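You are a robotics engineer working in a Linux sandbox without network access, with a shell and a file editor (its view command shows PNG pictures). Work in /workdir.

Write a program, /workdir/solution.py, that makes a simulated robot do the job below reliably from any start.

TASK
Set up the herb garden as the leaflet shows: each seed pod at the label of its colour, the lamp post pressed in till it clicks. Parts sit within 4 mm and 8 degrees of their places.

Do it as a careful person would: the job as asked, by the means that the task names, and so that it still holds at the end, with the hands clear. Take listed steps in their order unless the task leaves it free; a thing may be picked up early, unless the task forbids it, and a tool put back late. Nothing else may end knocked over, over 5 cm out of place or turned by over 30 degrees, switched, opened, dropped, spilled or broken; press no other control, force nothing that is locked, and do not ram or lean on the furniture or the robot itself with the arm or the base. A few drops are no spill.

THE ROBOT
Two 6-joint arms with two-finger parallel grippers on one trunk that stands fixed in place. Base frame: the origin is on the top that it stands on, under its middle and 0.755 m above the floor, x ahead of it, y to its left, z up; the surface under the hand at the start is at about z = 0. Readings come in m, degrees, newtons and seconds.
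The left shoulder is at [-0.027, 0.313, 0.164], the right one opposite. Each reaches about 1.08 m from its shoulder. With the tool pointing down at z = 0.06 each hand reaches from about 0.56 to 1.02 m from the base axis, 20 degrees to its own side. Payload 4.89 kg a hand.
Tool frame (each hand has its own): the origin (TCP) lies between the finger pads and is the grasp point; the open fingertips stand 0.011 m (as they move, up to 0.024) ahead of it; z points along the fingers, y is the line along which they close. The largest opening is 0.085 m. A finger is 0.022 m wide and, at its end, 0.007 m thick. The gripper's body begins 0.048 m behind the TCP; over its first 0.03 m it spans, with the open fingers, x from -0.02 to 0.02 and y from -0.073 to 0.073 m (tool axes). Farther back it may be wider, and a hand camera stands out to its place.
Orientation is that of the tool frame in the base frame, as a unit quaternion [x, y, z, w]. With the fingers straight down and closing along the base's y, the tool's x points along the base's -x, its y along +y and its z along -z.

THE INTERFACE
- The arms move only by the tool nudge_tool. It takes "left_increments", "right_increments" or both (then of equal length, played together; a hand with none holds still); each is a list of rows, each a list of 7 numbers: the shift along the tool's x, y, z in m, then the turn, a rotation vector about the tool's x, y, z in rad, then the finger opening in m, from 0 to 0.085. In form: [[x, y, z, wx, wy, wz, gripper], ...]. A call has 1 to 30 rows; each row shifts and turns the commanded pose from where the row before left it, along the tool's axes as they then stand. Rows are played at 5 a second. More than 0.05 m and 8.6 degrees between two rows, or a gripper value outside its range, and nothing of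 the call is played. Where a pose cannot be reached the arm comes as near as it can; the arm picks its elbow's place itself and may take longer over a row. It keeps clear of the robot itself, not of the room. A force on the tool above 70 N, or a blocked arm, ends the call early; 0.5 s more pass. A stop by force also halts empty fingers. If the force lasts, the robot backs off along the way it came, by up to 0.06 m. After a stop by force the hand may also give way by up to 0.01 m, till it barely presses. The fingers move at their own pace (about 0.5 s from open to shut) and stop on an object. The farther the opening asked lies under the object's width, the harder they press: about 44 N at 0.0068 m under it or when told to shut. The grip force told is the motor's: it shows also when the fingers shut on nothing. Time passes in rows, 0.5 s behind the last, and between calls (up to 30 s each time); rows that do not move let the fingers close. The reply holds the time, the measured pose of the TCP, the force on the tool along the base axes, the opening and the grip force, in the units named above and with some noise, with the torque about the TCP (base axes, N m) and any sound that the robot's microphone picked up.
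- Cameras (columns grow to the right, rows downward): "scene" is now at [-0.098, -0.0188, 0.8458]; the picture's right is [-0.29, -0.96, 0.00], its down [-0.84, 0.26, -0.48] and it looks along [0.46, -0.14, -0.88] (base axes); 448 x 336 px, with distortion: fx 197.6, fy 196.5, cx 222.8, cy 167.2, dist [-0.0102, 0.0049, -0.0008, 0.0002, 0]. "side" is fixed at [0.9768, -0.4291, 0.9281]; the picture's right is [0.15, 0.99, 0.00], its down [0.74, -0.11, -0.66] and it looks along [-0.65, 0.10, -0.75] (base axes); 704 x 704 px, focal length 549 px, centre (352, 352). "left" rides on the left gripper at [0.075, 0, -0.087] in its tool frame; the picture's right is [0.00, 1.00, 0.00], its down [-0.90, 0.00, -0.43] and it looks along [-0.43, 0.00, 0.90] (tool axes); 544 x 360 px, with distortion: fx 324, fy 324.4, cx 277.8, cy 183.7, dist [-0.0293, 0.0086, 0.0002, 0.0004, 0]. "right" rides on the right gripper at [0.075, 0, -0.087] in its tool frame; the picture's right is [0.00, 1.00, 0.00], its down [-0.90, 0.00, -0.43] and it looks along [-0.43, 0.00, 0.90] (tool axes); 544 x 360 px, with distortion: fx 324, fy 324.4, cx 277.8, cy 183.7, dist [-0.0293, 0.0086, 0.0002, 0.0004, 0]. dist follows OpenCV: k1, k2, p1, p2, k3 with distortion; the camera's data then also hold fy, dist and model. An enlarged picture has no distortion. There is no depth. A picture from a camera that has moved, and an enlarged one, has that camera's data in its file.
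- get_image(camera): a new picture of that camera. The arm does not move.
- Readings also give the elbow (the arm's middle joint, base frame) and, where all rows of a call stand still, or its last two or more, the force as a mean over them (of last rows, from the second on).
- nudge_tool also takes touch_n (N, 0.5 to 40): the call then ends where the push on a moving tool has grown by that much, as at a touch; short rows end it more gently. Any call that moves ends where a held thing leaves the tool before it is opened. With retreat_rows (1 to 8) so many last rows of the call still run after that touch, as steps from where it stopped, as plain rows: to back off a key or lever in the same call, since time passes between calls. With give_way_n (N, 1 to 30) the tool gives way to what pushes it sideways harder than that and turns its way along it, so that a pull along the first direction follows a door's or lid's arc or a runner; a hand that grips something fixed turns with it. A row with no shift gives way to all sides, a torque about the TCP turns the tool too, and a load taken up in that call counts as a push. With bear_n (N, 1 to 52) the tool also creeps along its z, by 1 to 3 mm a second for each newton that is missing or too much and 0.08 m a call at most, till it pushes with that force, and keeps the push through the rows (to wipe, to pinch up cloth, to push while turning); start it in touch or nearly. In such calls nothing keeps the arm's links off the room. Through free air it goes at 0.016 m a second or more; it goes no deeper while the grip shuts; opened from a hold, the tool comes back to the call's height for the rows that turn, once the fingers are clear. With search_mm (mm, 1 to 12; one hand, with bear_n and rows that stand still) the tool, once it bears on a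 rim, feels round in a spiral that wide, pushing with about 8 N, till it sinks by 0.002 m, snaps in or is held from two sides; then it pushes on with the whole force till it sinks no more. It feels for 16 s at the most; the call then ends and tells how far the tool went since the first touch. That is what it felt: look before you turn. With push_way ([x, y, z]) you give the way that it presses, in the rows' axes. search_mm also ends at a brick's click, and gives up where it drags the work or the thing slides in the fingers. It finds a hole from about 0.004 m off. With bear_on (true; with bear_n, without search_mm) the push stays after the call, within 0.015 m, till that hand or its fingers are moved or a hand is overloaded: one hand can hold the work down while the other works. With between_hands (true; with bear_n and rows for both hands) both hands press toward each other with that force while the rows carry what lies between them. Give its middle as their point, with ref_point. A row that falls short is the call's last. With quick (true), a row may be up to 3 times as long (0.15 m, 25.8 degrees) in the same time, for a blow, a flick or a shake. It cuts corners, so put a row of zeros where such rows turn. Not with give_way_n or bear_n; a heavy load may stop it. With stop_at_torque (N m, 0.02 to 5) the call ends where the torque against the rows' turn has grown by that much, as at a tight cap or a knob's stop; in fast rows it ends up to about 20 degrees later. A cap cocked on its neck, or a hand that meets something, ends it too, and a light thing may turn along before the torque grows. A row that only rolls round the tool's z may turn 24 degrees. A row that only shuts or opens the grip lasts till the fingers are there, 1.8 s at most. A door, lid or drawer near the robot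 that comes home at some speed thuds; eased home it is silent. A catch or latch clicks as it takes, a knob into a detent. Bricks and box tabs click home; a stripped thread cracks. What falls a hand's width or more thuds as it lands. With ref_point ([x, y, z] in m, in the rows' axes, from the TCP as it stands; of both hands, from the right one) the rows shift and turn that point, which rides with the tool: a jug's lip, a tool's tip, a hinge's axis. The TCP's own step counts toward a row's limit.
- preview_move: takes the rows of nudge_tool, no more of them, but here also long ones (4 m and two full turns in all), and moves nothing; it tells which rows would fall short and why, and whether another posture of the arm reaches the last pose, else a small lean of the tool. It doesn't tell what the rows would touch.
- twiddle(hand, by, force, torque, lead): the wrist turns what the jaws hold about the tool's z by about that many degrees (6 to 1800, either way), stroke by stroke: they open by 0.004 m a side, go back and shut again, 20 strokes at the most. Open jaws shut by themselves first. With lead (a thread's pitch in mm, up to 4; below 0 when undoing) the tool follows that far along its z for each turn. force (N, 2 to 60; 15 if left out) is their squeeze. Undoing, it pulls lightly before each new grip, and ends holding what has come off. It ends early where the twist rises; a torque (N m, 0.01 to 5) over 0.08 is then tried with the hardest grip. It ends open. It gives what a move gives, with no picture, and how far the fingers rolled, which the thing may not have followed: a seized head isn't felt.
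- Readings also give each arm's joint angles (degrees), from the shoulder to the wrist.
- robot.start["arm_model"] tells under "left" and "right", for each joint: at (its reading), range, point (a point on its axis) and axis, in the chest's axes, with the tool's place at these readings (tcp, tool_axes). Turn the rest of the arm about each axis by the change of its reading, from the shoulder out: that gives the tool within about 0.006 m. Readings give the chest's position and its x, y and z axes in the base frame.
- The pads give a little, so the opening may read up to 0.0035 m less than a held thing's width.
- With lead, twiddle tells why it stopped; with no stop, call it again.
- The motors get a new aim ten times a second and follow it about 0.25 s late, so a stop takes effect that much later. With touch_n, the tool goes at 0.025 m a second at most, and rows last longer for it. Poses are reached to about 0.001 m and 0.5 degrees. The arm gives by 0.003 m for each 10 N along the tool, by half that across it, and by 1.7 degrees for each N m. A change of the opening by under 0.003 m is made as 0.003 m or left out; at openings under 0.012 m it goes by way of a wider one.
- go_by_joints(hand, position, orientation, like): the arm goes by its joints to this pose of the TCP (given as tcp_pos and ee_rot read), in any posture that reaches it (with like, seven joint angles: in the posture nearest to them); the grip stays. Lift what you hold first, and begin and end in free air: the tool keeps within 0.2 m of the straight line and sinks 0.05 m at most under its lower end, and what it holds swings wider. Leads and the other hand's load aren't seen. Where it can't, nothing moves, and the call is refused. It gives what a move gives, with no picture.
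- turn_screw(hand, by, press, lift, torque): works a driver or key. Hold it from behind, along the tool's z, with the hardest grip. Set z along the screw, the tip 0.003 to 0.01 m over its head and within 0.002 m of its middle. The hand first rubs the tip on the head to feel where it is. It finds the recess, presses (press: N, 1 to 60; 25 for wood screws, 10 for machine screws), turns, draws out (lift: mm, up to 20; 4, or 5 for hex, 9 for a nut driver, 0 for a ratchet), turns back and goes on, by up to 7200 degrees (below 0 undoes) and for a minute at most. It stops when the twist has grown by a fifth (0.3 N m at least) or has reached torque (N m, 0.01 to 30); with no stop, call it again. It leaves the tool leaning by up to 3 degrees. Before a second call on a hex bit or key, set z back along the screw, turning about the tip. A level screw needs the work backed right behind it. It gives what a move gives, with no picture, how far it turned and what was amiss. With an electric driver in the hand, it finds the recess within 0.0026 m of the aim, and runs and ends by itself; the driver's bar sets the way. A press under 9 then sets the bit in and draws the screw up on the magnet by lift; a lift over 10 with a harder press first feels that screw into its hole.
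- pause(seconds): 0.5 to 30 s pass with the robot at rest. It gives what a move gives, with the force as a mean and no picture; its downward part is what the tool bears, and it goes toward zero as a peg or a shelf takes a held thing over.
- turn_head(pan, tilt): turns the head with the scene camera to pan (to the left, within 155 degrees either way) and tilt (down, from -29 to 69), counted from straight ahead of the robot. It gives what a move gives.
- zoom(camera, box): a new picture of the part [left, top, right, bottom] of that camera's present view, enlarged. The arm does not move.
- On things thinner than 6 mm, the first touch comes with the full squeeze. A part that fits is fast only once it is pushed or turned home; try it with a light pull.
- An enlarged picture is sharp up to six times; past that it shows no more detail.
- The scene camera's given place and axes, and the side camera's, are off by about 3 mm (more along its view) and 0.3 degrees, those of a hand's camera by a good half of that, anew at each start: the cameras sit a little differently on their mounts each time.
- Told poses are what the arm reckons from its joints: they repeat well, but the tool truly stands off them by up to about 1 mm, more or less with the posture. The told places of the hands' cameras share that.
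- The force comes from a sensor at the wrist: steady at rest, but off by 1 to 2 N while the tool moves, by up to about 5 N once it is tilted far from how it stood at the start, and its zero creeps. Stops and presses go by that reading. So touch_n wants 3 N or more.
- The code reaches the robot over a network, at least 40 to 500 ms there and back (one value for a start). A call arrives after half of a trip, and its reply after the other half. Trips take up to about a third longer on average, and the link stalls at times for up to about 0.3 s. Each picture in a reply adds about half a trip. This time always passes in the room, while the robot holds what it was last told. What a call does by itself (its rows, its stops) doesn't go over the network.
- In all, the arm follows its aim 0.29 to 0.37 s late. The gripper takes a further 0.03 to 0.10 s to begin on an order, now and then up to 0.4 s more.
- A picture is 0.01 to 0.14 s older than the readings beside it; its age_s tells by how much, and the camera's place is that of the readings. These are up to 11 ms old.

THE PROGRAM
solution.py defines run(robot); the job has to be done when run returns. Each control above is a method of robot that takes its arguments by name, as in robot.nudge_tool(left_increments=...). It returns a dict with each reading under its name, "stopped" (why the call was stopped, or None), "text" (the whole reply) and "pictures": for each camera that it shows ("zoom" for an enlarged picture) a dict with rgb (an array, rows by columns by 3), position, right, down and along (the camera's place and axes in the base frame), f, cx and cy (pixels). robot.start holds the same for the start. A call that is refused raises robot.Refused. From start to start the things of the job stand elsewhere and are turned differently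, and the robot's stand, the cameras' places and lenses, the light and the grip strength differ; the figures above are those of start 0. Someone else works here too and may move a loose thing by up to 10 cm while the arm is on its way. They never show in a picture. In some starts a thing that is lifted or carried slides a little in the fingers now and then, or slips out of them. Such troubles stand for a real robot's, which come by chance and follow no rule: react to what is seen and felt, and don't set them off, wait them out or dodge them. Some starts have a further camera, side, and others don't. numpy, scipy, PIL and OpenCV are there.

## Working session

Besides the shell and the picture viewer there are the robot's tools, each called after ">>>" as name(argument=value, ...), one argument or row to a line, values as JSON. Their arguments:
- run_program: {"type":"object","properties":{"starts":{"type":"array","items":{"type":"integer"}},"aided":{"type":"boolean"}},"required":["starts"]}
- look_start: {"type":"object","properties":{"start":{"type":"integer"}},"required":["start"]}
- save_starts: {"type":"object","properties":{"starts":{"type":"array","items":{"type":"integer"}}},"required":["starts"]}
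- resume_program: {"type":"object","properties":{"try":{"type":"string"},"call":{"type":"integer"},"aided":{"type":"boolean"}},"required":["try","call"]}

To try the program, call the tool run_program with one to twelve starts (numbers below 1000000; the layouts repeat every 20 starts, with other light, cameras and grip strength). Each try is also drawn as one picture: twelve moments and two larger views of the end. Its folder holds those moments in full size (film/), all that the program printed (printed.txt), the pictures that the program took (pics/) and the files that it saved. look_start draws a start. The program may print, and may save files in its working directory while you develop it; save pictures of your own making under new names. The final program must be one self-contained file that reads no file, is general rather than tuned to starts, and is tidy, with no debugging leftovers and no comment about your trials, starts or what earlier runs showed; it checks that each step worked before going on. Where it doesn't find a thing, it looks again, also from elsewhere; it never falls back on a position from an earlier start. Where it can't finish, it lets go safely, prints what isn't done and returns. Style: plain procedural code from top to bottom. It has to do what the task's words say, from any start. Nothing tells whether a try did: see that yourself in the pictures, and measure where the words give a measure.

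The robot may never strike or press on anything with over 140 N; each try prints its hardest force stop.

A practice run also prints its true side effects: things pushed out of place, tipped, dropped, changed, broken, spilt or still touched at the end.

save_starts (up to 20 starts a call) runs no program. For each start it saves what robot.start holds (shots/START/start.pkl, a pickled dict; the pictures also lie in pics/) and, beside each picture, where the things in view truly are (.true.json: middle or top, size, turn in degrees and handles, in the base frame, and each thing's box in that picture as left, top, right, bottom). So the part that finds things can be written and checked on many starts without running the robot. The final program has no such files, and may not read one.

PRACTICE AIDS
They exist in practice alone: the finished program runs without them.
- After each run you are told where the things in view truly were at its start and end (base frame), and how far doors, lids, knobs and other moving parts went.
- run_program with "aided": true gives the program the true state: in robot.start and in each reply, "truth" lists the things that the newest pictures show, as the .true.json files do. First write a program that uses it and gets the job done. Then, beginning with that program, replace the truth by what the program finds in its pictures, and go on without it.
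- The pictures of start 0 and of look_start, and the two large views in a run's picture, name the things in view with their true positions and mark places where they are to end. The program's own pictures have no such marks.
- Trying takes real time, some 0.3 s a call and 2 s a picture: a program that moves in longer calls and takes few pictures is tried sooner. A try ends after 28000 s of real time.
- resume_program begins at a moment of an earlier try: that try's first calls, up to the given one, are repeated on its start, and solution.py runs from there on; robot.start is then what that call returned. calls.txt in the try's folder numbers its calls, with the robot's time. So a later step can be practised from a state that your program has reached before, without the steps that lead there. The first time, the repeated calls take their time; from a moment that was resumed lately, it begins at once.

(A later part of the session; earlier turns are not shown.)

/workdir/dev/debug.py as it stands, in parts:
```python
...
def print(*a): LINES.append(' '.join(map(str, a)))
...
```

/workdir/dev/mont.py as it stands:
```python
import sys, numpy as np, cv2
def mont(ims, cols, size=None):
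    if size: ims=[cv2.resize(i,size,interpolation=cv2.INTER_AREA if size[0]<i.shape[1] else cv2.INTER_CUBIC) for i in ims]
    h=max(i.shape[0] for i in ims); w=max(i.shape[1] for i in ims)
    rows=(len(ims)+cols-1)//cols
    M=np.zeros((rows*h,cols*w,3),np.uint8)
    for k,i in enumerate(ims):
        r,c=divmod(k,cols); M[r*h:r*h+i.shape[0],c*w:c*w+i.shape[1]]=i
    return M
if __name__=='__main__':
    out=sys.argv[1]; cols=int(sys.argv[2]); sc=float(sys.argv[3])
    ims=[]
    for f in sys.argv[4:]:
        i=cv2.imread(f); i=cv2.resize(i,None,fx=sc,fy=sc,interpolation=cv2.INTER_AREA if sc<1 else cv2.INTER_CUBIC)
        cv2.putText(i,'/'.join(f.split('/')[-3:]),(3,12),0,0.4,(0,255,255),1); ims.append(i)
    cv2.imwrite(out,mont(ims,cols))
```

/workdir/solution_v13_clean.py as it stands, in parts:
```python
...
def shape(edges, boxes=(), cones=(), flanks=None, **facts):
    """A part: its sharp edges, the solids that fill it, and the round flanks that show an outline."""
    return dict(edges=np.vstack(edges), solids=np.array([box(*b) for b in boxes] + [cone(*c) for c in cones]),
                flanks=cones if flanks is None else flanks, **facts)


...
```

>>> run_program(
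  starts=[140,141,143,144,146,148,149,150,152,153,158,159],
)

```text
start 140: the program ran to its end; ended at 983 s after 523 calls; force stops 0; side effects: none; picture: runs/037_start140/film.png
truly, at the start (base frame, m): herb garden tank middle [0.334, -0.156, 0.038], turned -88.0 degrees; water circulator middle [0.25, 0.067, 0.025], turned 0.0 degrees; planting deck middle [0.375, 0.231, 0.019], turned -180.0 degrees; water gauge middle [0.315, 0.067, 0.039], turned -90.0 degrees; net basket middle [0.247, -0.38, 0.03], turned -90.0 degrees; sprouting dome middle [0.247, -0.55, 0.024], turned -90.0 degrees; net basket middle [0.311, -0.38, 0.03], turned -90.0 degrees; sprouting dome middle [0.311, -0.55, 0.024], turned -90.0 degrees; net basket middle [0.375, -0.38, 0.03], turned -90.0 degrees; sprouting dome middle [0.375, -0.55, 0.024], turned -90.0 degrees; net basket middle [0.439, -0.38, 0.03], turned -90.0 degrees; sprouting dome middle [0.439, -0.55, 0.024], turned -90.0 degrees; net basket middle [0.503, -0.38, 0.03], turned -90.0 degrees; sprouting dome middle [0.503, -0.55, 0.024], turned -90.0 degrees; green seed pod middle [0.439, -0.465, 0.034], turned -90.0 degrees; yellow seed pod middle [0.247, -0.465, 0.034], turned -90.0 degrees
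truly, at the end (base frame, m): herb garden tank middle [0.335, -0.156, 0.038], turned -89.0 degrees; water circulator middle [0.309, -0.062, 0.027], turned -90.0 degrees; planting deck middle [0.322, -0.157, 0.082], turned -89.0 degrees; water gauge middle [0.311, -0.241, 0.064], turned -92.0 degrees; net basket middle [0.343, -0.268, 0.071], turned -119.0 degrees; sprouting dome middle [0.343, -0.268, 0.102], turned -164.0 degrees; net basket middle [0.341, -0.212, 0.071], turned -92.0 degrees; sprouting dome middle [0.341, -0.212, 0.102], turned -179.0 degrees; net basket middle [0.341, -0.157, 0.071], turned -133.0 degrees; sprouting dome middle [0.341, -0.157, 0.102], turned -179.0 degrees; net basket middle [0.34, -0.1, 0.071], turned -107.0 degrees; sprouting dome middle [0.34, -0.1, 0.102], turned -179.0 degrees; net basket middle [0.339, -0.045, 0.071], turned -89.0 degrees; sprouting dome middle [0.339, -0.044, 0.102], turned -133.0 degrees; green seed pod middle [0.338, -0.044, 0.079], turned -89.0 degrees; yellow seed pod middle [0.34, -0.1, 0.079], turned -93.0 degrees
circulator
deck
gauge
basket 1
basket 2
basket 3
basket 4
basket 5
pod 1
pod 2
pod 3
pod 4
pod 5
dome 1
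dome 2
dome 3
dome 4
dome 5
post
lamp
The herb garden is set up.

start 141: the program ran to its end; ended at 926 s after 538 calls; force stops 0; side effects: none; picture: runs/037_start141/film.png
truly, at the start (base frame, m): herb garden tank middle [0.287, -0.16, 0.038], turned 33.0 degrees; water circulator middle [0.25, 0.067, 0.025], turned 0.0 degrees; planting deck middle [0.375, 0.231, 0.019], turned -180.0 degrees; water gauge middle [0.315, 0.067, 0.039], turned -90.0 degrees; net basket middle [0.247, -0.38, 0.03], turned -90.0 degrees; sprouting dome middle [0.247, -0.55, 0.024], turned -90.0 degrees; net basket middle [0.311, -0.359, 0.03], turned -118.0 degrees; sprouting dome middle [0.311, -0.55, 0.024], turned -90.0 degrees; net basket middle [0.375, -0.38, 0.03], turned -90.0 degrees; sprouting dome middle [0.375, -0.55, 0.024], turned -90.0 degrees; net basket middle [0.439, -0.38, 0.03], turned -90.0 degrees; sprouting dome middle [0.439, -0.55, 0.024], turned -90.0 degrees; net basket middle [0.503, -0.38, 0.03], turned -90.0 degrees; sprouting dome middle [0.503, -0.55, 0.024], turned -90.0 degrees; green seed pod middle [0.439, -0.465, 0.034], turned -90.0 degrees; yellow seed pod middle [0.247, -0.465, 0.034], turned -90.0 degrees
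truly, at the end (base frame, m): herb garden tank middle [0.287, -0.16, 0.038], turned 33.0 degrees; water circulator middle [0.221, -0.232, 0.027], turned -148.0 degrees; planting deck middle [0.294, -0.171, 0.082], turned 33.0 degrees; water gauge middle [0.372, -0.136, 0.064], turned -73.0 degrees; net basket middle [0.38, -0.094, 0.071], turned -57.0 degrees; sprouting dome middle [0.38, -0.093, 0.102], turned -57.0 degrees; net basket middle [0.332, -0.125, 0.071], turned -110.0 degrees; sprouting dome middle [0.333, -0.125, 0.102], turned -57.0 degrees; net basket middle [0.285, -0.154, 0.071], turned -89.0 degrees; sprouting dome middle [0.285, -0.154, 0.102], turned -57.0 degrees; net basket middle [0.237, -0.186, 0.071], turned -87.0 degrees; sprouting dome middle [0.238, -0.186, 0.102], turned -57.0 degrees; net basket middle [0.19, -0.217, 0.071], turned -89.0 degrees; sprouting dome middle [0.19, -0.217, 0.102], turned -87.0 degrees; green seed pod middle [0.189, -0.216, 0.079], turned -87.0 degrees; yellow seed pod middle [0.238, -0.187, 0.079], turned -87.0 degrees
circulator
deck
gauge
basket 1
basket 2
basket 3
basket 4
basket 5
pod 1
pod 2
pod 3
pod 4
pod 5
dome 1
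dome 2
dome 3
dome 4
dome 5
post
lamp
The herb garden is set up.

start 143: the program ran to its end; ended at 1025 s after 529 calls; force stops 0; side effects: none; picture: runs/037_start143/film.png
truly, at the start (base frame, m): herb garden tank middle [0.33, -0.142, 0.038], turned -88.0 degrees; water circulator middle [0.244, 0.079, 0.025], turned 3.0 degrees; planting deck middle [0.36, 0.25, 0.019], turned -177.0 degrees; water gauge middle [0.353, 0.059, 0.039], turned 104.0 degrees; net basket middle [0.247, -0.38, 0.03], turned -90.0 degrees; sprouting dome middle [0.247, -0.55, 0.024], turned -90.0 degrees; net basket middle [0.313, -0.411, 0.03], turned 73.0 degrees; sprouting dome middle [0.311, -0.55, 0.024], turned -90.0 degrees; net basket middle [0.375, -0.38, 0.03], turned -90.0 degrees; sprouting dome middle [0.375, -0.55, 0.024], turned -90.0 degrees; net basket middle [0.439, -0.38, 0.03], turned -90.0 degrees; sprouting dome middle [0.439, -0.55, 0.024], turned -90.0 degrees; net basket middle [0.503, -0.38, 0.03], turned -90.0 degrees; sprouting dome middle [0.503, -0.55, 0.024], turned -90.0 degrees; green seed pod middle [0.439, -0.465, 0.034], turned -90.0 degrees; yellow seed pod middle [0.247, -0.465, 0.034], turned -90.0 degrees
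truly, at the end (base frame, m): herb garden tank middle [0.33, -0.142, 0.038], turned -88.0 degrees; water circulator middle [0.303, -0.048, 0.027], turned -89.0 degrees; planting deck middle [0.318, -0.143, 0.082], turned -88.0 degrees; water gauge middle [0.307, -0.226, 0.064], turned 55.0 degrees; net basket middle [0.34, -0.255, 0.071], turned -105.0 degrees; sprouting dome middle [0.34, -0.255, 0.102], turned -177.0 degrees; net basket middle [0.337, -0.199, 0.071], turned 77.0 degrees; sprouting dome middle [0.337, -0.198, 0.102], turned -13.0 degrees; net basket middle [0.336, -0.142, 0.071], turned -134.0 degrees; sprouting dome middle [0.336, -0.142, 0.102], turned -178.0 degrees; net basket middle [0.334, -0.086, 0.071], turned -106.0 degrees; sprouting dome middle [0.335, -0.086, 0.102], turned -178.0 degrees; net basket middle [0.332, -0.03, 0.071], turned -83.0 degrees; sprouting dome middle [0.333, -0.03, 0.102], turned -133.0 degrees; green seed pod middle [0.332, -0.03, 0.079], turned -88.0 degrees; yellow seed pod middle [0.335, -0.086, 0.079], turned -88.0 degrees
circulator
deck
gauge
basket 1
basket 2
basket 3
basket 4
basket 5
pod 1
pod 2
pod 3
pod 4
pod 5
dome 1
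dome 2
dome 3
dome 4
dome 5
post
lamp
The herb garden is set up.

start 144: the program ran to its end; ended at 1166 s after 545 calls; force stops 0; side effects: none; picture: runs/037_start144/film.png
truly, at the start (base frame, m): herb garden tank middle [0.327, -0.086, 0.038], turned 1.0 degrees; water circulator middle [0.25, 0.067, 0.025], turned 0.0 degrees; planting deck middle [0.375, 0.231, 0.019], turned -180.0 degrees; water gauge middle [0.315, 0.067, 0.039], turned -90.0 degrees; net basket middle [0.247, -0.38, 0.03], turned -90.0 degrees; sprouting dome middle [0.247, -0.55, 0.024], turned -90.0 degrees; net basket middle [0.311, -0.38, 0.03], turned -90.0 degrees; sprouting dome middle [0.311, -0.55, 0.024], turned -90.0 degrees; net basket middle [0.375, -0.38, 0.03], turned -90.0 degrees; sprouting dome middle [0.375, -0.55, 0.024], turned -90.0 degrees; net basket middle [0.439, -0.38, 0.03], turned -90.0 degrees; sprouting dome middle [0.439, -0.55, 0.024], turned -90.0 degrees; net basket middle [0.503, -0.38, 0.03], turned -90.0 degrees; sprouting dome middle [0.503, -0.55, 0.024], turned -90.0 degrees; green seed pod middle [0.439, -0.465, 0.034], turned -90.0 degrees; yellow seed pod middle [0.247, -0.465, 0.034], turned -90.0 degrees
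truly, at the end (base frame, m): herb garden tank middle [0.326, -0.084, 0.038], turned 0.0 degrees; water circulator middle [0.231, -0.11, 0.027], turned 0.0 degrees; planting deck middle [0.326, -0.097, 0.082], turned 0.0 degrees; water gauge middle [0.41, -0.109, 0.064], turned -89.0 degrees; net basket middle [0.439, -0.077, 0.071], turned -82.0 degrees; sprouting dome middle [0.439, -0.078, 0.102], turned -89.0 degrees; net basket middle [0.382, -0.079, 0.071], turned -88.0 degrees; sprouting dome middle [0.326, -0.078, 0.102], turned -89.0 degrees; net basket middle [0.326, -0.078, 0.071], turned -87.0 degrees; sprouting dome middle [0.382, -0.078, 0.102], turned -89.0 degrees; net basket middle [0.269, -0.079, 0.071], turned -83.0 degrees; sprouting dome middle [0.27, -0.079, 0.102], turned -89.0 degrees; net basket middle [0.216, -0.08, 0.071], turned -89.0 degrees; sprouting dome middle [0.216, -0.08, 0.102], turned -89.0 degrees; green seed pod middle [0.216, -0.08, 0.079], turned -90.0 degrees; yellow seed pod middle [0.27, -0.079, 0.079], turned -89.0 degrees
circulator
deck
gauge
basket 1
basket 2
basket 3
basket 4
basket 5
pod 1
pod 2
pod 3
pod 4
pod 5
dome 1
dome 2
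dome 3
dome 4
dome 5
post
lamp
The herb garden is set up.

start 146: the program ran to its end; ended at 1011 s after 531 calls; force stops 0; side effects: none; picture: runs/037_start146/film.png
truly, at the start (base frame, m): herb garden tank middle [0.362, -0.15, 0.038], turned 8.0 degrees; water circulator middle [0.25, 0.067, 0.025], turned 0.0 degrees; planting deck middle [0.375, 0.231, 0.019], turned -180.0 degrees; water gauge middle [0.318, 0.041, 0.039], turned 136.0 degrees; net basket middle [0.247, -0.38, 0.03], turned -90.0 degrees; sprouting dome middle [0.247, -0.55, 0.024], turned -90.0 degrees; net basket middle [0.311, -0.38, 0.03], turned -90.0 degrees; sprouting dome middle [0.311, -0.55, 0.024], turned -90.0 degrees; net basket middle [0.375, -0.38, 0.03], turned -90.0 degrees; sprouting dome middle [0.375, -0.55, 0.024], turned -90.0 degrees; net basket middle [0.439, -0.38, 0.03], turned -90.0 degrees; sprouting dome middle [0.439, -0.55, 0.024], turned -90.0 degrees; net basket middle [0.503, -0.38, 0.03], turned -90.0 degrees; sprouting dome middle [0.503, -0.55, 0.024], turned -90.0 degrees; green seed pod middle [0.439, -0.465, 0.034], turned -90.0 degrees; yellow seed pod middle [0.247, -0.465, 0.034], turned -90.0 degrees
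truly, at the end (base frame, m): herb garden tank middle [0.361, -0.148, 0.038], turned 8.0 degrees; water circulator middle [0.271, -0.185, 0.027], turned 9.0 degrees; planting deck middle [0.363, -0.161, 0.082], turned 8.0 degrees; water gauge middle [0.448, -0.163, 0.064], turned 119.0 degrees; net basket middle [0.471, -0.128, 0.071], turned -82.0 degrees; sprouting dome middle [0.471, -0.128, 0.102], turned -82.0 degrees; net basket middle [0.417, -0.135, 0.071], turned -97.0 degrees; sprouting dome middle [0.417, -0.134, 0.102], turned -82.0 degrees; net basket middle [0.361, -0.142, 0.071], turned -97.0 degrees; sprouting dome middle [0.362, -0.142, 0.102], turned -82.0 degrees; net basket middle [0.306, -0.151, 0.071], turned -97.0 degrees; sprouting dome middle [0.306, -0.151, 0.102], turned -82.0 degrees; net basket middle [0.25, -0.158, 0.071], turned -96.0 degrees; sprouting dome middle [0.251, -0.159, 0.102], turned -82.0 degrees; green seed pod middle [0.251, -0.157, 0.079], turned -97.0 degrees; yellow seed pod middle [0.306, -0.152, 0.079], turned -97.0 degrees
circulator
deck
gauge
basket 1
basket 2
basket 3
basket 4
basket 5
pod 1
pod 2
pod 3
pod 4
pod 5
dome 1
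dome 2
dome 3
dome 4
dome 5
post
lamp
The herb garden is set up.

start 148: the program ran to its end; ended at 1044 s after 574 calls; force stops 0; side effects: none; picture: runs/037_start148/film.png
truly, at the start (base frame, m): herb garden tank middle [0.327, -0.118, 0.038], turned -5.0 degrees; water circulator middle [0.25, 0.067, 0.025], turned 0.0 degrees; planting deck middle [0.375, 0.231, 0.019], turned -180.0 degrees; water gauge middle [0.315, 0.067, 0.039], turned -90.0 degrees; net basket middle [0.247, -0.38, 0.03], turned -90.0 degrees; sprouting dome middle [0.247, -0.55, 0.024], turned -90.0 degrees; net basket middle [0.311, -0.38, 0.03], turned -90.0 degrees; sprouting dome middle [0.311, -0.55, 0.024], turned -90.0 degrees; net basket middle [0.375, -0.38, 0.03], turned -90.0 degrees; sprouting dome middle [0.375, -0.55, 0.024], turned -90.0 degrees; net basket middle [0.439, -0.38, 0.03], turned -90.0 degrees; sprouting dome middle [0.439, -0.55, 0.024], turned -90.0 degrees; net basket middle [0.503, -0.38, 0.03], turned -90.0 degrees; sprouting dome middle [0.503, -0.55, 0.024], turned -90.0 degrees; green seed pod middle [0.439, -0.465, 0.034], turned -90.0 degrees; yellow seed pod middle [0.247, -0.465, 0.034], turned -90.0 degrees
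truly, at the end (base frame, m): herb garden tank middle [0.327, -0.118, 0.038], turned -5.0 degrees; water circulator middle [0.231, -0.134, 0.027], turned -6.0 degrees; planting deck middle [0.326, -0.131, 0.082], turned -5.0 degrees; water gauge middle [0.408, -0.152, 0.064], turned -96.0 degrees; net basket middle [0.439, -0.124, 0.071], turned -96.0 degrees; sprouting dome middle [0.385, -0.119, 0.102], turned -95.0 degrees; net basket middle [0.385, -0.119, 0.071], turned -96.0 degrees; sprouting dome middle [0.44, -0.124, 0.102], turned -95.0 degrees; net basket middle [0.328, -0.113, 0.071], turned -95.0 degrees; sprouting dome middle [0.328, -0.113, 0.102], turned -95.0 degrees; net basket middle [0.272, -0.107, 0.071], turned -95.0 degrees; sprouting dome middle [0.273, -0.107, 0.102], turned -95.0 degrees; net basket middle [0.216, -0.104, 0.071], turned -96.0 degrees; sprouting dome middle [0.216, -0.104, 0.102], turned -95.0 degrees; green seed pod middle [0.215, -0.103, 0.079], turned -95.0 degrees; yellow seed pod middle [0.272, -0.108, 0.079], turned -95.0 degrees
circulator
deck
gauge
basket 1
basket 2
basket 3
basket 4
basket 5
pod 1
pod 2
pod 3
pod 4
pod 5
dome 1
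dome 2
dome 3
dome 4
dome 5
post
lamp
The herb garden is set up.

start 149: the program ran to its end; ended at 938 s after 536 calls; force stops 0; side effects: none; picture: runs/037_start149/film.png
truly, at the start (base frame, m): herb garden tank middle [0.354, -0.117, 0.038], turned -175.0 degrees; water circulator middle [0.25, 0.067, 0.025], turned 0.0 degrees; planting deck middle [0.375, 0.231, 0.019], turned -180.0 degrees; water gauge middle [0.352, 0.052, 0.039], turned 105.0 degrees; net basket middle [0.247, -0.38, 0.03], turned -90.0 degrees; sprouting dome middle [0.247, -0.55, 0.024], turned -90.0 degrees; net basket middle [0.346, -0.4, 0.03], turned -147.0 degrees; sprouting dome middle [0.311, -0.55, 0.024], turned -90.0 degrees; net basket middle [0.334, -0.311, 0.024], turned -127.0 degrees; sprouting dome middle [0.375, -0.55, 0.024], turned -90.0 degrees; net basket middle [0.439, -0.38, 0.03], turned -90.0 degrees; sprouting dome middle [0.439, -0.55, 0.024], turned -90.0 degrees; net basket middle [0.503, -0.38, 0.03], turned -90.0 degrees; sprouting dome middle [0.503, -0.55, 0.024], turned -90.0 degrees; green seed pod middle [0.439, -0.465, 0.034], turned -90.0 degrees; yellow seed pod middle [0.247, -0.465, 0.034], turned -90.0 degrees
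truly, at the end (base frame, m): herb garden tank middle [0.354, -0.117, 0.038], turned -175.0 degrees; water circulator middle [0.448, -0.085, 0.027], turned 5.0 degrees; planting deck middle [0.354, -0.105, 0.082], turned -175.0 degrees; water gauge middle [0.269, -0.099, 0.064], turned 108.0 degrees; net basket middle [0.246, -0.133, 0.071], turned -85.0 degrees; sprouting dome middle [0.301, -0.128, 0.102], turned -85.0 degrees; net basket middle [0.355, -0.124, 0.071], turned -138.0 degrees; sprouting dome middle [0.246, -0.133, 0.102], turned -86.0 degrees; net basket middle [0.301, -0.127, 0.071], turned -122.0 degrees; sprouting dome middle [0.355, -0.124, 0.102], turned -85.0 degrees; net basket middle [0.411, -0.118, 0.071], turned -85.0 degrees; sprouting dome middle [0.412, -0.118, 0.102], turned -86.0 degrees; net basket middle [0.468, -0.113, 0.071], turned -81.0 degrees; sprouting dome middle [0.468, -0.113, 0.102], turned -85.0 degrees; green seed pod middle [0.467, -0.114, 0.079], turned -86.0 degrees; yellow seed pod middle [0.412, -0.119, 0.079], turned -86.0 degrees
circulator
deck
gauge
basket 1
basket 2
basket 3
basket 4
basket 5
pod 1
pod 2
pod 3
pod 4
pod 5
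dome 1
dome 2
dome 3
dome 4
dome 5
post
lamp
The herb garden is set up.

start 150: the program ran to its end; ended at 897 s after 524 calls; force stops 0; side effects: none; picture: runs/037_start150/film.png
truly, at the start (base frame, m): herb garden tank middle [0.305, -0.148, 0.038], turned -153.0 degrees; water circulator middle [0.25, 0.067, 0.025], turned 0.0 degrees; planting deck middle [0.375, 0.231, 0.019], turned -180.0 degrees; water gauge middle [0.315, 0.067, 0.039], turned -90.0 degrees; net basket middle [0.247, -0.38, 0.03], turned -90.0 degrees; sprouting dome middle [0.247, -0.55, 0.024], turned -90.0 degrees; net basket middle [0.311, -0.38, 0.03], turned -90.0 degrees; sprouting dome middle [0.311, -0.55, 0.024], turned -90.0 degrees; net basket middle [0.375, -0.38, 0.03], turned -90.0 degrees; sprouting dome middle [0.375, -0.55, 0.024], turned -90.0 degrees; net basket middle [0.439, -0.38, 0.03], turned -90.0 degrees; sprouting dome middle [0.439, -0.55, 0.024], turned -90.0 degrees; net basket middle [0.503, -0.38, 0.03], turned -90.0 degrees; sprouting dome middle [0.503, -0.55, 0.024], turned -90.0 degrees; green seed pod middle [0.439, -0.465, 0.034], turned -90.0 degrees; yellow seed pod middle [0.247, -0.465, 0.034], turned -90.0 degrees
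truly, at the end (base frame, m): herb garden tank middle [0.305, -0.148, 0.038], turned -153.0 degrees; water circulator middle [0.379, -0.083, 0.027], turned 28.0 degrees; planting deck middle [0.3, -0.137, 0.082], turned -153.0 degrees; water gauge middle [0.22, -0.164, 0.064], turned -81.0 degrees; net basket middle [0.208, -0.204, 0.071], turned -83.0 degrees; sprouting dome middle [0.208, -0.204, 0.102], turned -78.0 degrees; net basket middle [0.259, -0.178, 0.071], turned -94.0 degrees; sprouting dome middle [0.259, -0.178, 0.102], turned -63.0 degrees; net basket middle [0.309, -0.153, 0.071], turned -92.0 degrees; sprouting dome middle [0.309, -0.152, 0.102], turned -63.0 degrees; net basket middle [0.358, -0.128, 0.071], turned -93.0 degrees; sprouting dome middle [0.359, -0.128, 0.102], turned -63.0 degrees; net basket middle [0.409, -0.102, 0.071], turned -93.0 degrees; sprouting dome middle [0.409, -0.102, 0.102], turned -93.0 degrees; green seed pod middle [0.408, -0.102, 0.079], turned -93.0 degrees; yellow seed pod middle [0.359, -0.128, 0.079], turned -93.0 degrees
circulator
deck
gauge
basket 1
basket 2
basket 3
basket 4
basket 5
pod 1
pod 2
pod 3
pod 4
pod 5
dome 1
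dome 2
dome 3
dome 4
dome 5
post
lamp
The herb garden is set up.

start 152: the program ran to its end; ended at 955 s after 521 calls; force stops 0; side effects: none; picture: runs/037_start152/film.png
truly, at the start (base frame, m): herb garden tank middle [0.295, -0.129, 0.038], turned 162.0 degrees; water circulator middle [0.25, 0.067, 0.025], turned 0.0 degrees; planting deck middle [0.375, 0.231, 0.019], turned -180.0 degrees; water gauge middle [0.315, 0.067, 0.039], turned -90.0 degrees; net basket middle [0.247, -0.38, 0.03], turned -90.0 degrees; sprouting dome middle [0.247, -0.55, 0.024], turned -90.0 degrees; net basket middle [0.311, -0.38, 0.03], turned -90.0 degrees; sprouting dome middle [0.311, -0.55, 0.024], turned -90.0 degrees; net basket middle [0.375, -0.38, 0.03], turned -90.0 degrees; sprouting dome middle [0.375, -0.55, 0.024], turned -90.0 degrees; net basket middle [0.439, -0.38, 0.03], turned -90.0 degrees; sprouting dome middle [0.439, -0.55, 0.024], turned -90.0 degrees; net basket middle [0.503, -0.38, 0.03], turned -90.0 degrees; sprouting dome middle [0.503, -0.55, 0.024], turned -90.0 degrees; green seed pod middle [0.439, -0.465, 0.034], turned -90.0 degrees; yellow seed pod middle [0.247, -0.465, 0.034], turned -90.0 degrees
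truly, at the end (base frame, m): herb garden tank middle [0.295, -0.129, 0.038], turned 162.0 degrees; water circulator middle [0.393, -0.136, 0.027], turned -18.0 degrees; planting deck middle [0.298, -0.118, 0.082], turned 162.0 degrees; water gauge middle [0.222, -0.079, 0.064], turned -89.0 degrees; net basket middle [0.187, -0.1, 0.071], turned -93.0 degrees; sprouting dome middle [0.187, -0.101, 0.102], turned -108.0 degrees; net basket middle [0.24, -0.118, 0.071], turned -95.0 degrees; sprouting dome middle [0.239, -0.118, 0.102], turned -108.0 degrees; net basket middle [0.293, -0.135, 0.071], turned -92.0 degrees; sprouting dome middle [0.293, -0.135, 0.102], turned -107.0 degrees; net basket middle [0.347, -0.152, 0.071], turned -92.0 degrees; sprouting dome middle [0.348, -0.152, 0.102], turned -108.0 degrees; net basket middle [0.4, -0.169, 0.071], turned -93.0 degrees; sprouting dome middle [0.4, -0.169, 0.102], turned -93.0 degrees; green seed pod middle [0.399, -0.169, 0.079], turned -91.0 degrees; yellow seed pod middle [0.348, -0.152, 0.079], turned -91.0 degrees
circulator
deck
gauge
basket 1
basket 2
basket 3
basket 4
basket 5
pod 1
pod 2
pod 3
pod 4
pod 5
dome 1
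dome 2
dome 3
dome 4
dome 5
post
lamp
The herb garden is set up.

start 153: the program ran to its end; ended at 924 s after 538 calls; force stops 0; side effects: none; picture: runs/037_start153/film.png
truly, at the start (base frame, m): herb garden tank middle [0.354, -0.127, 0.038], turned 19.0 degrees; water circulator middle [0.25, 0.067, 0.025], turned 0.0 degrees; planting deck middle [0.375, 0.231, 0.019], turned -180.0 degrees; water gauge middle [0.315, 0.067, 0.039], turned -90.0 degrees; net basket middle [0.247, -0.38, 0.03], turned -90.0 degrees; sprouting dome middle [0.247, -0.55, 0.024], turned -90.0 degrees; net basket middle [0.312, -0.37, 0.03], turned -86.0 degrees; sprouting dome middle [0.311, -0.55, 0.024], turned -90.0 degrees; net basket middle [0.375, -0.38, 0.03], turned -90.0 degrees; sprouting dome middle [0.375, -0.55, 0.024], turned -90.0 degrees; net basket middle [0.439, -0.38, 0.03], turned -90.0 degrees; sprouting dome middle [0.439, -0.55, 0.024], turned -90.0 degrees; net basket middle [0.503, -0.38, 0.03], turned -90.0 degrees; sprouting dome middle [0.503, -0.55, 0.024], turned -90.0 degrees; green seed pod middle [0.439, -0.465, 0.034], turned -90.0 degrees; yellow seed pod middle [0.247, -0.465, 0.034], turned -90.0 degrees
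truly, at the end (base frame, m): herb garden tank middle [0.354, -0.127, 0.038], turned 19.0 degrees; water circulator middle [0.272, -0.181, 0.027], turned -161.0 degrees; planting deck middle [0.359, -0.139, 0.082], turned 19.0 degrees; water gauge middle [0.443, -0.124, 0.064], turned -87.0 degrees; net basket middle [0.46, -0.086, 0.071], turned -71.0 degrees; sprouting dome middle [0.459, -0.086, 0.102], turned -73.0 degrees; net basket middle [0.406, -0.104, 0.071], turned -80.0 degrees; sprouting dome middle [0.406, -0.104, 0.102], turned -71.0 degrees; net basket middle [0.353, -0.122, 0.071], turned -86.0 degrees; sprouting dome middle [0.353, -0.121, 0.102], turned -71.0 degrees; net basket middle [0.301, -0.14, 0.071], turned -86.0 degrees; sprouting dome middle [0.301, -0.14, 0.102], turned -71.0 degrees; net basket middle [0.247, -0.158, 0.071], turned -86.0 degrees; sprouting dome middle [0.248, -0.157, 0.102], turned -86.0 degrees; green seed pod middle [0.246, -0.158, 0.079], turned -86.0 degrees; yellow seed pod middle [0.3, -0.14, 0.079], turned -86.0 degrees
circulator
deck
gauge
basket 1
basket 2
basket 3
basket 4
basket 5
pod 1
pod 2
pod 3
pod 4
pod 5
dome 1
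dome 2
dome 3
dome 4
dome 5
post
lamp
The herb garden is set up.

start 158: the program ran to its end; ended at 972 s after 544 calls; force stops 0; side effects: none; picture: runs/037_start158/film.png
truly, at the start (base frame, m): herb garden tank middle [0.35, -0.15, 0.038], turned -90.0 degrees; water circulator middle [0.25, 0.067, 0.025], turned 0.0 degrees; planting deck middle [0.375, 0.231, 0.019], turned -180.0 degrees; water gauge middle [0.315, 0.067, 0.039], turned -90.0 degrees; net basket middle [0.247, -0.38, 0.03], turned -90.0 degrees; sprouting dome middle [0.247, -0.55, 0.024], turned -90.0 degrees; net basket middle [0.311, -0.38, 0.03], turned -90.0 degrees; sprouting dome middle [0.311, -0.55, 0.024], turned -90.0 degrees; net basket middle [0.375, -0.38, 0.03], turned -90.0 degrees; sprouting dome middle [0.375, -0.55, 0.024], turned -90.0 degrees; net basket middle [0.439, -0.38, 0.03], turned -90.0 degrees; sprouting dome middle [0.439, -0.55, 0.024], turned -90.0 degrees; net basket middle [0.503, -0.38, 0.03], turned -90.0 degrees; sprouting dome middle [0.503, -0.55, 0.024], turned -90.0 degrees; green seed pod middle [0.439, -0.465, 0.034], turned -90.0 degrees; yellow seed pod middle [0.247, -0.465, 0.034], turned -90.0 degrees
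truly, at the end (base frame, m): herb garden tank middle [0.35, -0.15, 0.038], turned -90.0 degrees; water circulator middle [0.327, -0.055, 0.027], turned -90.0 degrees; planting deck middle [0.338, -0.15, 0.082], turned -90.0 degrees; water gauge middle [0.326, -0.234, 0.064], turned -90.0 degrees; net basket middle [0.357, -0.262, 0.071], turned -116.0 degrees; sprouting dome middle [0.357, -0.262, 0.102], turned -165.0 degrees; net basket middle [0.357, -0.207, 0.071], turned -63.0 degrees; sprouting dome middle [0.357, -0.15, 0.102], turned -180.0 degrees; net basket middle [0.357, -0.149, 0.071], turned -108.0 degrees; sprouting dome middle [0.357, -0.207, 0.102], turned -105.0 degrees; net basket middle [0.356, -0.094, 0.071], turned -135.0 degrees; sprouting dome middle [0.356, -0.094, 0.102], turned -105.0 degrees; net basket middle [0.355, -0.039, 0.071], turned -90.0 degrees; sprouting dome middle [0.356, -0.04, 0.102], turned -135.0 degrees; green seed pod middle [0.355, -0.04, 0.079], turned -90.0 degrees; yellow seed pod middle [0.355, -0.094, 0.079], turned -100.0 degrees
circulator
deck
gauge
basket 1
basket 2
basket 3
basket 4
basket 5
pod 1
pod 2
pod 3
pod 4
pod 5
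dome 1
dome 2
dome 3
dome 4
dome 5
post
lamp
The herb garden is set up.

start 159: the program ran to its end; ended at 941 s after 542 calls; force stops 0; side effects: none; picture: runs/037_start159/film.png
truly, at the start (base frame, m): herb garden tank middle [0.31, -0.13, 0.038], turned -90.0 degrees; water circulator middle [0.245, 0.087, 0.025], turned 1.0 degrees; planting deck middle [0.369, 0.252, 0.019], turned -179.0 degrees; water gauge middle [0.344, 0.067, 0.039], turned 9.0 degrees; net basket middle [0.244, -0.374, 0.03], turned -90.0 degrees; sprouting dome middle [0.245, -0.544, 0.024], turned -90.0 degrees; net basket middle [0.308, -0.373, 0.03], turned -90.0 degrees; sprouting dome middle [0.309, -0.543, 0.024], turned -90.0 degrees; net basket middle [0.372, -0.373, 0.03], turned -90.0 degrees; sprouting dome middle [0.373, -0.543, 0.024], turned -90.0 degrees; net basket middle [0.436, -0.372, 0.03], turned -90.0 degrees; sprouting dome middle [0.437, -0.542, 0.024], turned -90.0 degrees; net basket middle [0.5, -0.372, 0.03], turned -90.0 degrees; sprouting dome middle [0.501, -0.542, 0.024], turned -90.0 degrees; green seed pod middle [0.436, -0.457, 0.034], turned -90.0 degrees; yellow seed pod middle [0.244, -0.459, 0.034], turned -90.0 degrees
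truly, at the end (base frame, m): herb garden tank middle [0.31, -0.13, 0.038], turned -90.0 degrees; water circulator middle [0.286, -0.035, 0.027], turned -90.0 degrees; planting deck middle [0.297, -0.13, 0.082], turned -90.0 degrees; water gauge middle [0.284, -0.214, 0.064], turned -15.0 degrees; net basket middle [0.316, -0.243, 0.071], turned -117.0 degrees; sprouting dome middle [0.316, -0.243, 0.102], turned -165.0 degrees; net basket middle [0.315, -0.187, 0.071], turned -45.0 degrees; sprouting dome middle [0.316, -0.187, 0.102], turned 0.0 degrees; net basket middle [0.315, -0.13, 0.071], turned -65.0 degrees; sprouting dome middle [0.317, -0.018, 0.102], turned -45.0 degrees; net basket middle [0.315, -0.074, 0.071], turned -64.0 degrees; sprouting dome middle [0.315, -0.131, 0.102], turned 1.0 degrees; net basket middle [0.317, -0.019, 0.071], turned -90.0 degrees; sprouting dome middle [0.315, -0.074, 0.102], turned 1.0 degrees; green seed pod middle [0.317, -0.019, 0.079], turned -90.0 degrees; yellow seed pod middle [0.315, -0.074, 0.079], turned -89.0 degrees
circulator
deck
gauge
basket 1
basket 2
basket 3
basket 4
basket 5
pod 1
pod 2
pod 3
pod 4
pod 5
dome 1
dome 2
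dome 3
dome 4
dome 5
post
lamp
The herb garden is set up.
```

```bash
cd /workdir; cmp solution.py solution_v13_clean.py && cmp solution.py runs/037_start140/solution.py && echo same
ls runs/037_start140/film; python dev/mont.py tmp/m.png 4 0.75 runs/037_*/film/11_*.png; python -c "
from PIL import Image; print(Image.open('tmp/m.png').size, Image.open('runs/037_start140/film.png').size)"
```

```text
same
00_0s.png
01_35s.png
02_80s.png
03_108s.png
04_157s.png
05_225s.png
06_320s.png
07_448s.png
08_616s.png
09_723s.png
10_849s.png
11_983s.png
(1920, 900) (1280, 1000)
```

View /workdir/tmp/m.png

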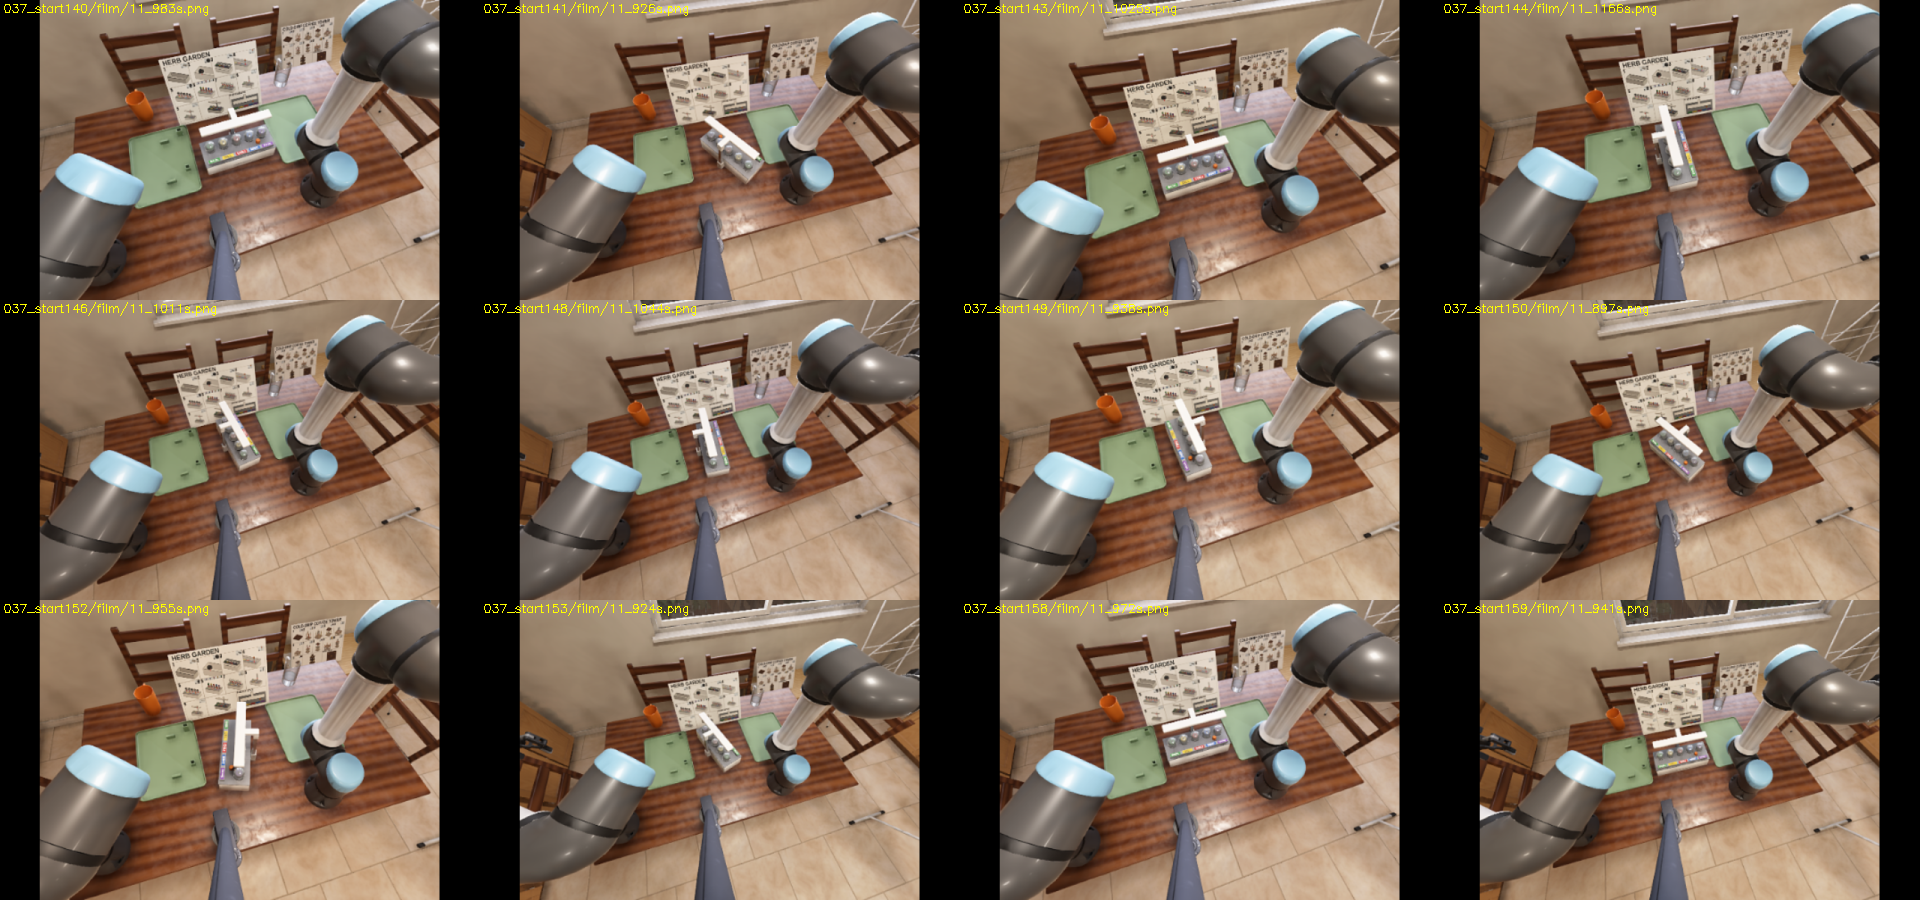

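```bash
cd /workdir; python - <<'EOF'
import glob, numpy as np, cv2
tiles=[]
for d in sorted(glob.glob('runs/037_*')):
    a=cv2.imread(glob.glob(d+'/film/00_*.png')[0]); b=cv2.imread(glob.glob(d+'/film/11_*.png')[0])
    ga,gb=(cv2.cvtColor(x,cv2.COLOR_BGR2GRAY) for x in (a,b))
    t=np.dstack([gb,gb,ga])   # red = start, cyan = end
    h,w=t.shape[:2]
    t=cv2.resize(t[int(.08*h):int(.85*h), int(.14*w):int(.86*w)],(480,320),interpolation=cv2.INTER_CUBIC)
    cv2.putText(t,d[-3:],(4,18),0,0.6,(0,255,255),2); tiles.append(t)
cv2.imwrite('tmp/m.png',np.vstack([np.hstack(tiles[i:i+4]) for i in range(0,12,4)]))
EOF
cat dev/topviews.py; cat dev/off.py; for d in runs/037_*; do echo $d $(ls $d/pics/*zoom.png | wc -l); done
```

```text
# topviews.py RUNPREFIX [back] : montage of the top view of the garden taken just before the lamp step
import sys, glob, re, cv2, numpy as np
tiles = []
for d in sorted(glob.glob('/workdir/runs/%s_*' % sys.argv[1])):
    log = open(d + '/log.txt').read()
    v = int(re.search(r'\nlamp\n.*\(v(\d+) ', log).group(1))
    f = sorted(glob.glob(d + '/pics/*zoom*.png'))[v]
    im = cv2.imread(f); im = cv2.resize(im, (620, int(620 * im.shape[0] / im.shape[1])), interpolation=cv2.INTER_AREA)
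    cv2.putText(im, d.split('_')[-1], (4, 16), 0, .55, (0, 255, 255), 2); tiles.append(im)
h = max(t.shape[0] for t in tiles); tiles = [cv2.copyMakeBorder(t, 0, h - t.shape[0], 0, 0, 0) for t in tiles]
tiles += [tiles[0] * 0] * (-len(tiles) % 3)
cv2.imwrite('/workdir/tmp/m.png', np.vstack([np.hstack(tiles[i:i + 3]) for i in range(0, len(tiles), 3)]))
# offline helpers for clean-build runs (no log.pkl)
import sys, json, glob, cv2, numpy as np
sys.path.insert(0, '/workdir')
import solution as s
from scipy.spatial.transform import Rotation
np.set_printoptions(precision=1, suppress=True, linewidth=200)
def load(run, n, width=85, mount=np.eye(4)):
    base = f'/workdir/runs/{run}/pics/{int(n):03d}_zoom'
    j = json.load(open(base + '.json')); j['rgb'] = cv2.imread(base + '.png')[..., ::-1].copy()
    v = s.make_view(j, mount, s.NOTHING); v['hand'] = v['told'] @ s.inverse(s.NOMINAL_CAMERA); v['rgb'] = j['rgb']
    v['fingers'] = s.solids_at(np.array([s.box(*b) for b in s.finger_boxes(width)]), v['hand'])
    return v
def draw(v, items, scale=2):
    im = cv2.resize(v['rgb'][..., ::-1], None, fx=scale, fy=scale, interpolation=cv2.INTER_CUBIC)
    for pts, col in items:
        for u, w in s.project(v, pts): cv2.circle(im, (int((u + .5) * scale), int((w + .5) * scale)), 1, col, -1)
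    return im
def calib(R, tank, first=1):
    """the left camera's mount from a run's first calibration pictures; tank = truth (x, y, yaw)"""
    ns=[int(f.split('/')[-1][:3]) for f in sorted(glob.glob(f'/workdir/runs/{R}/pics/*zoom.png'))][:8]
    f=s.pose((tank[0],tank[1],0),tank[2])@s.pose((0,-12,0)); sights=[]
    for n in ns[first:first+4]:
        e=s.edges_seen(load(R,n),'tank',f,s.NOTHING); sights+=[e] if e else []
    return s.adjust(sights,f)
runs/037_start140 125
runs/037_start141 129
runs/037_start143 128
runs/037_start144 128
runs/037_start146 126
runs/037_start148 134
runs/037_start149 128
runs/037_start150 125
runs/037_start152 125
runs/037_start153 128
runs/037_start158 131
runs/037_start159 131
```

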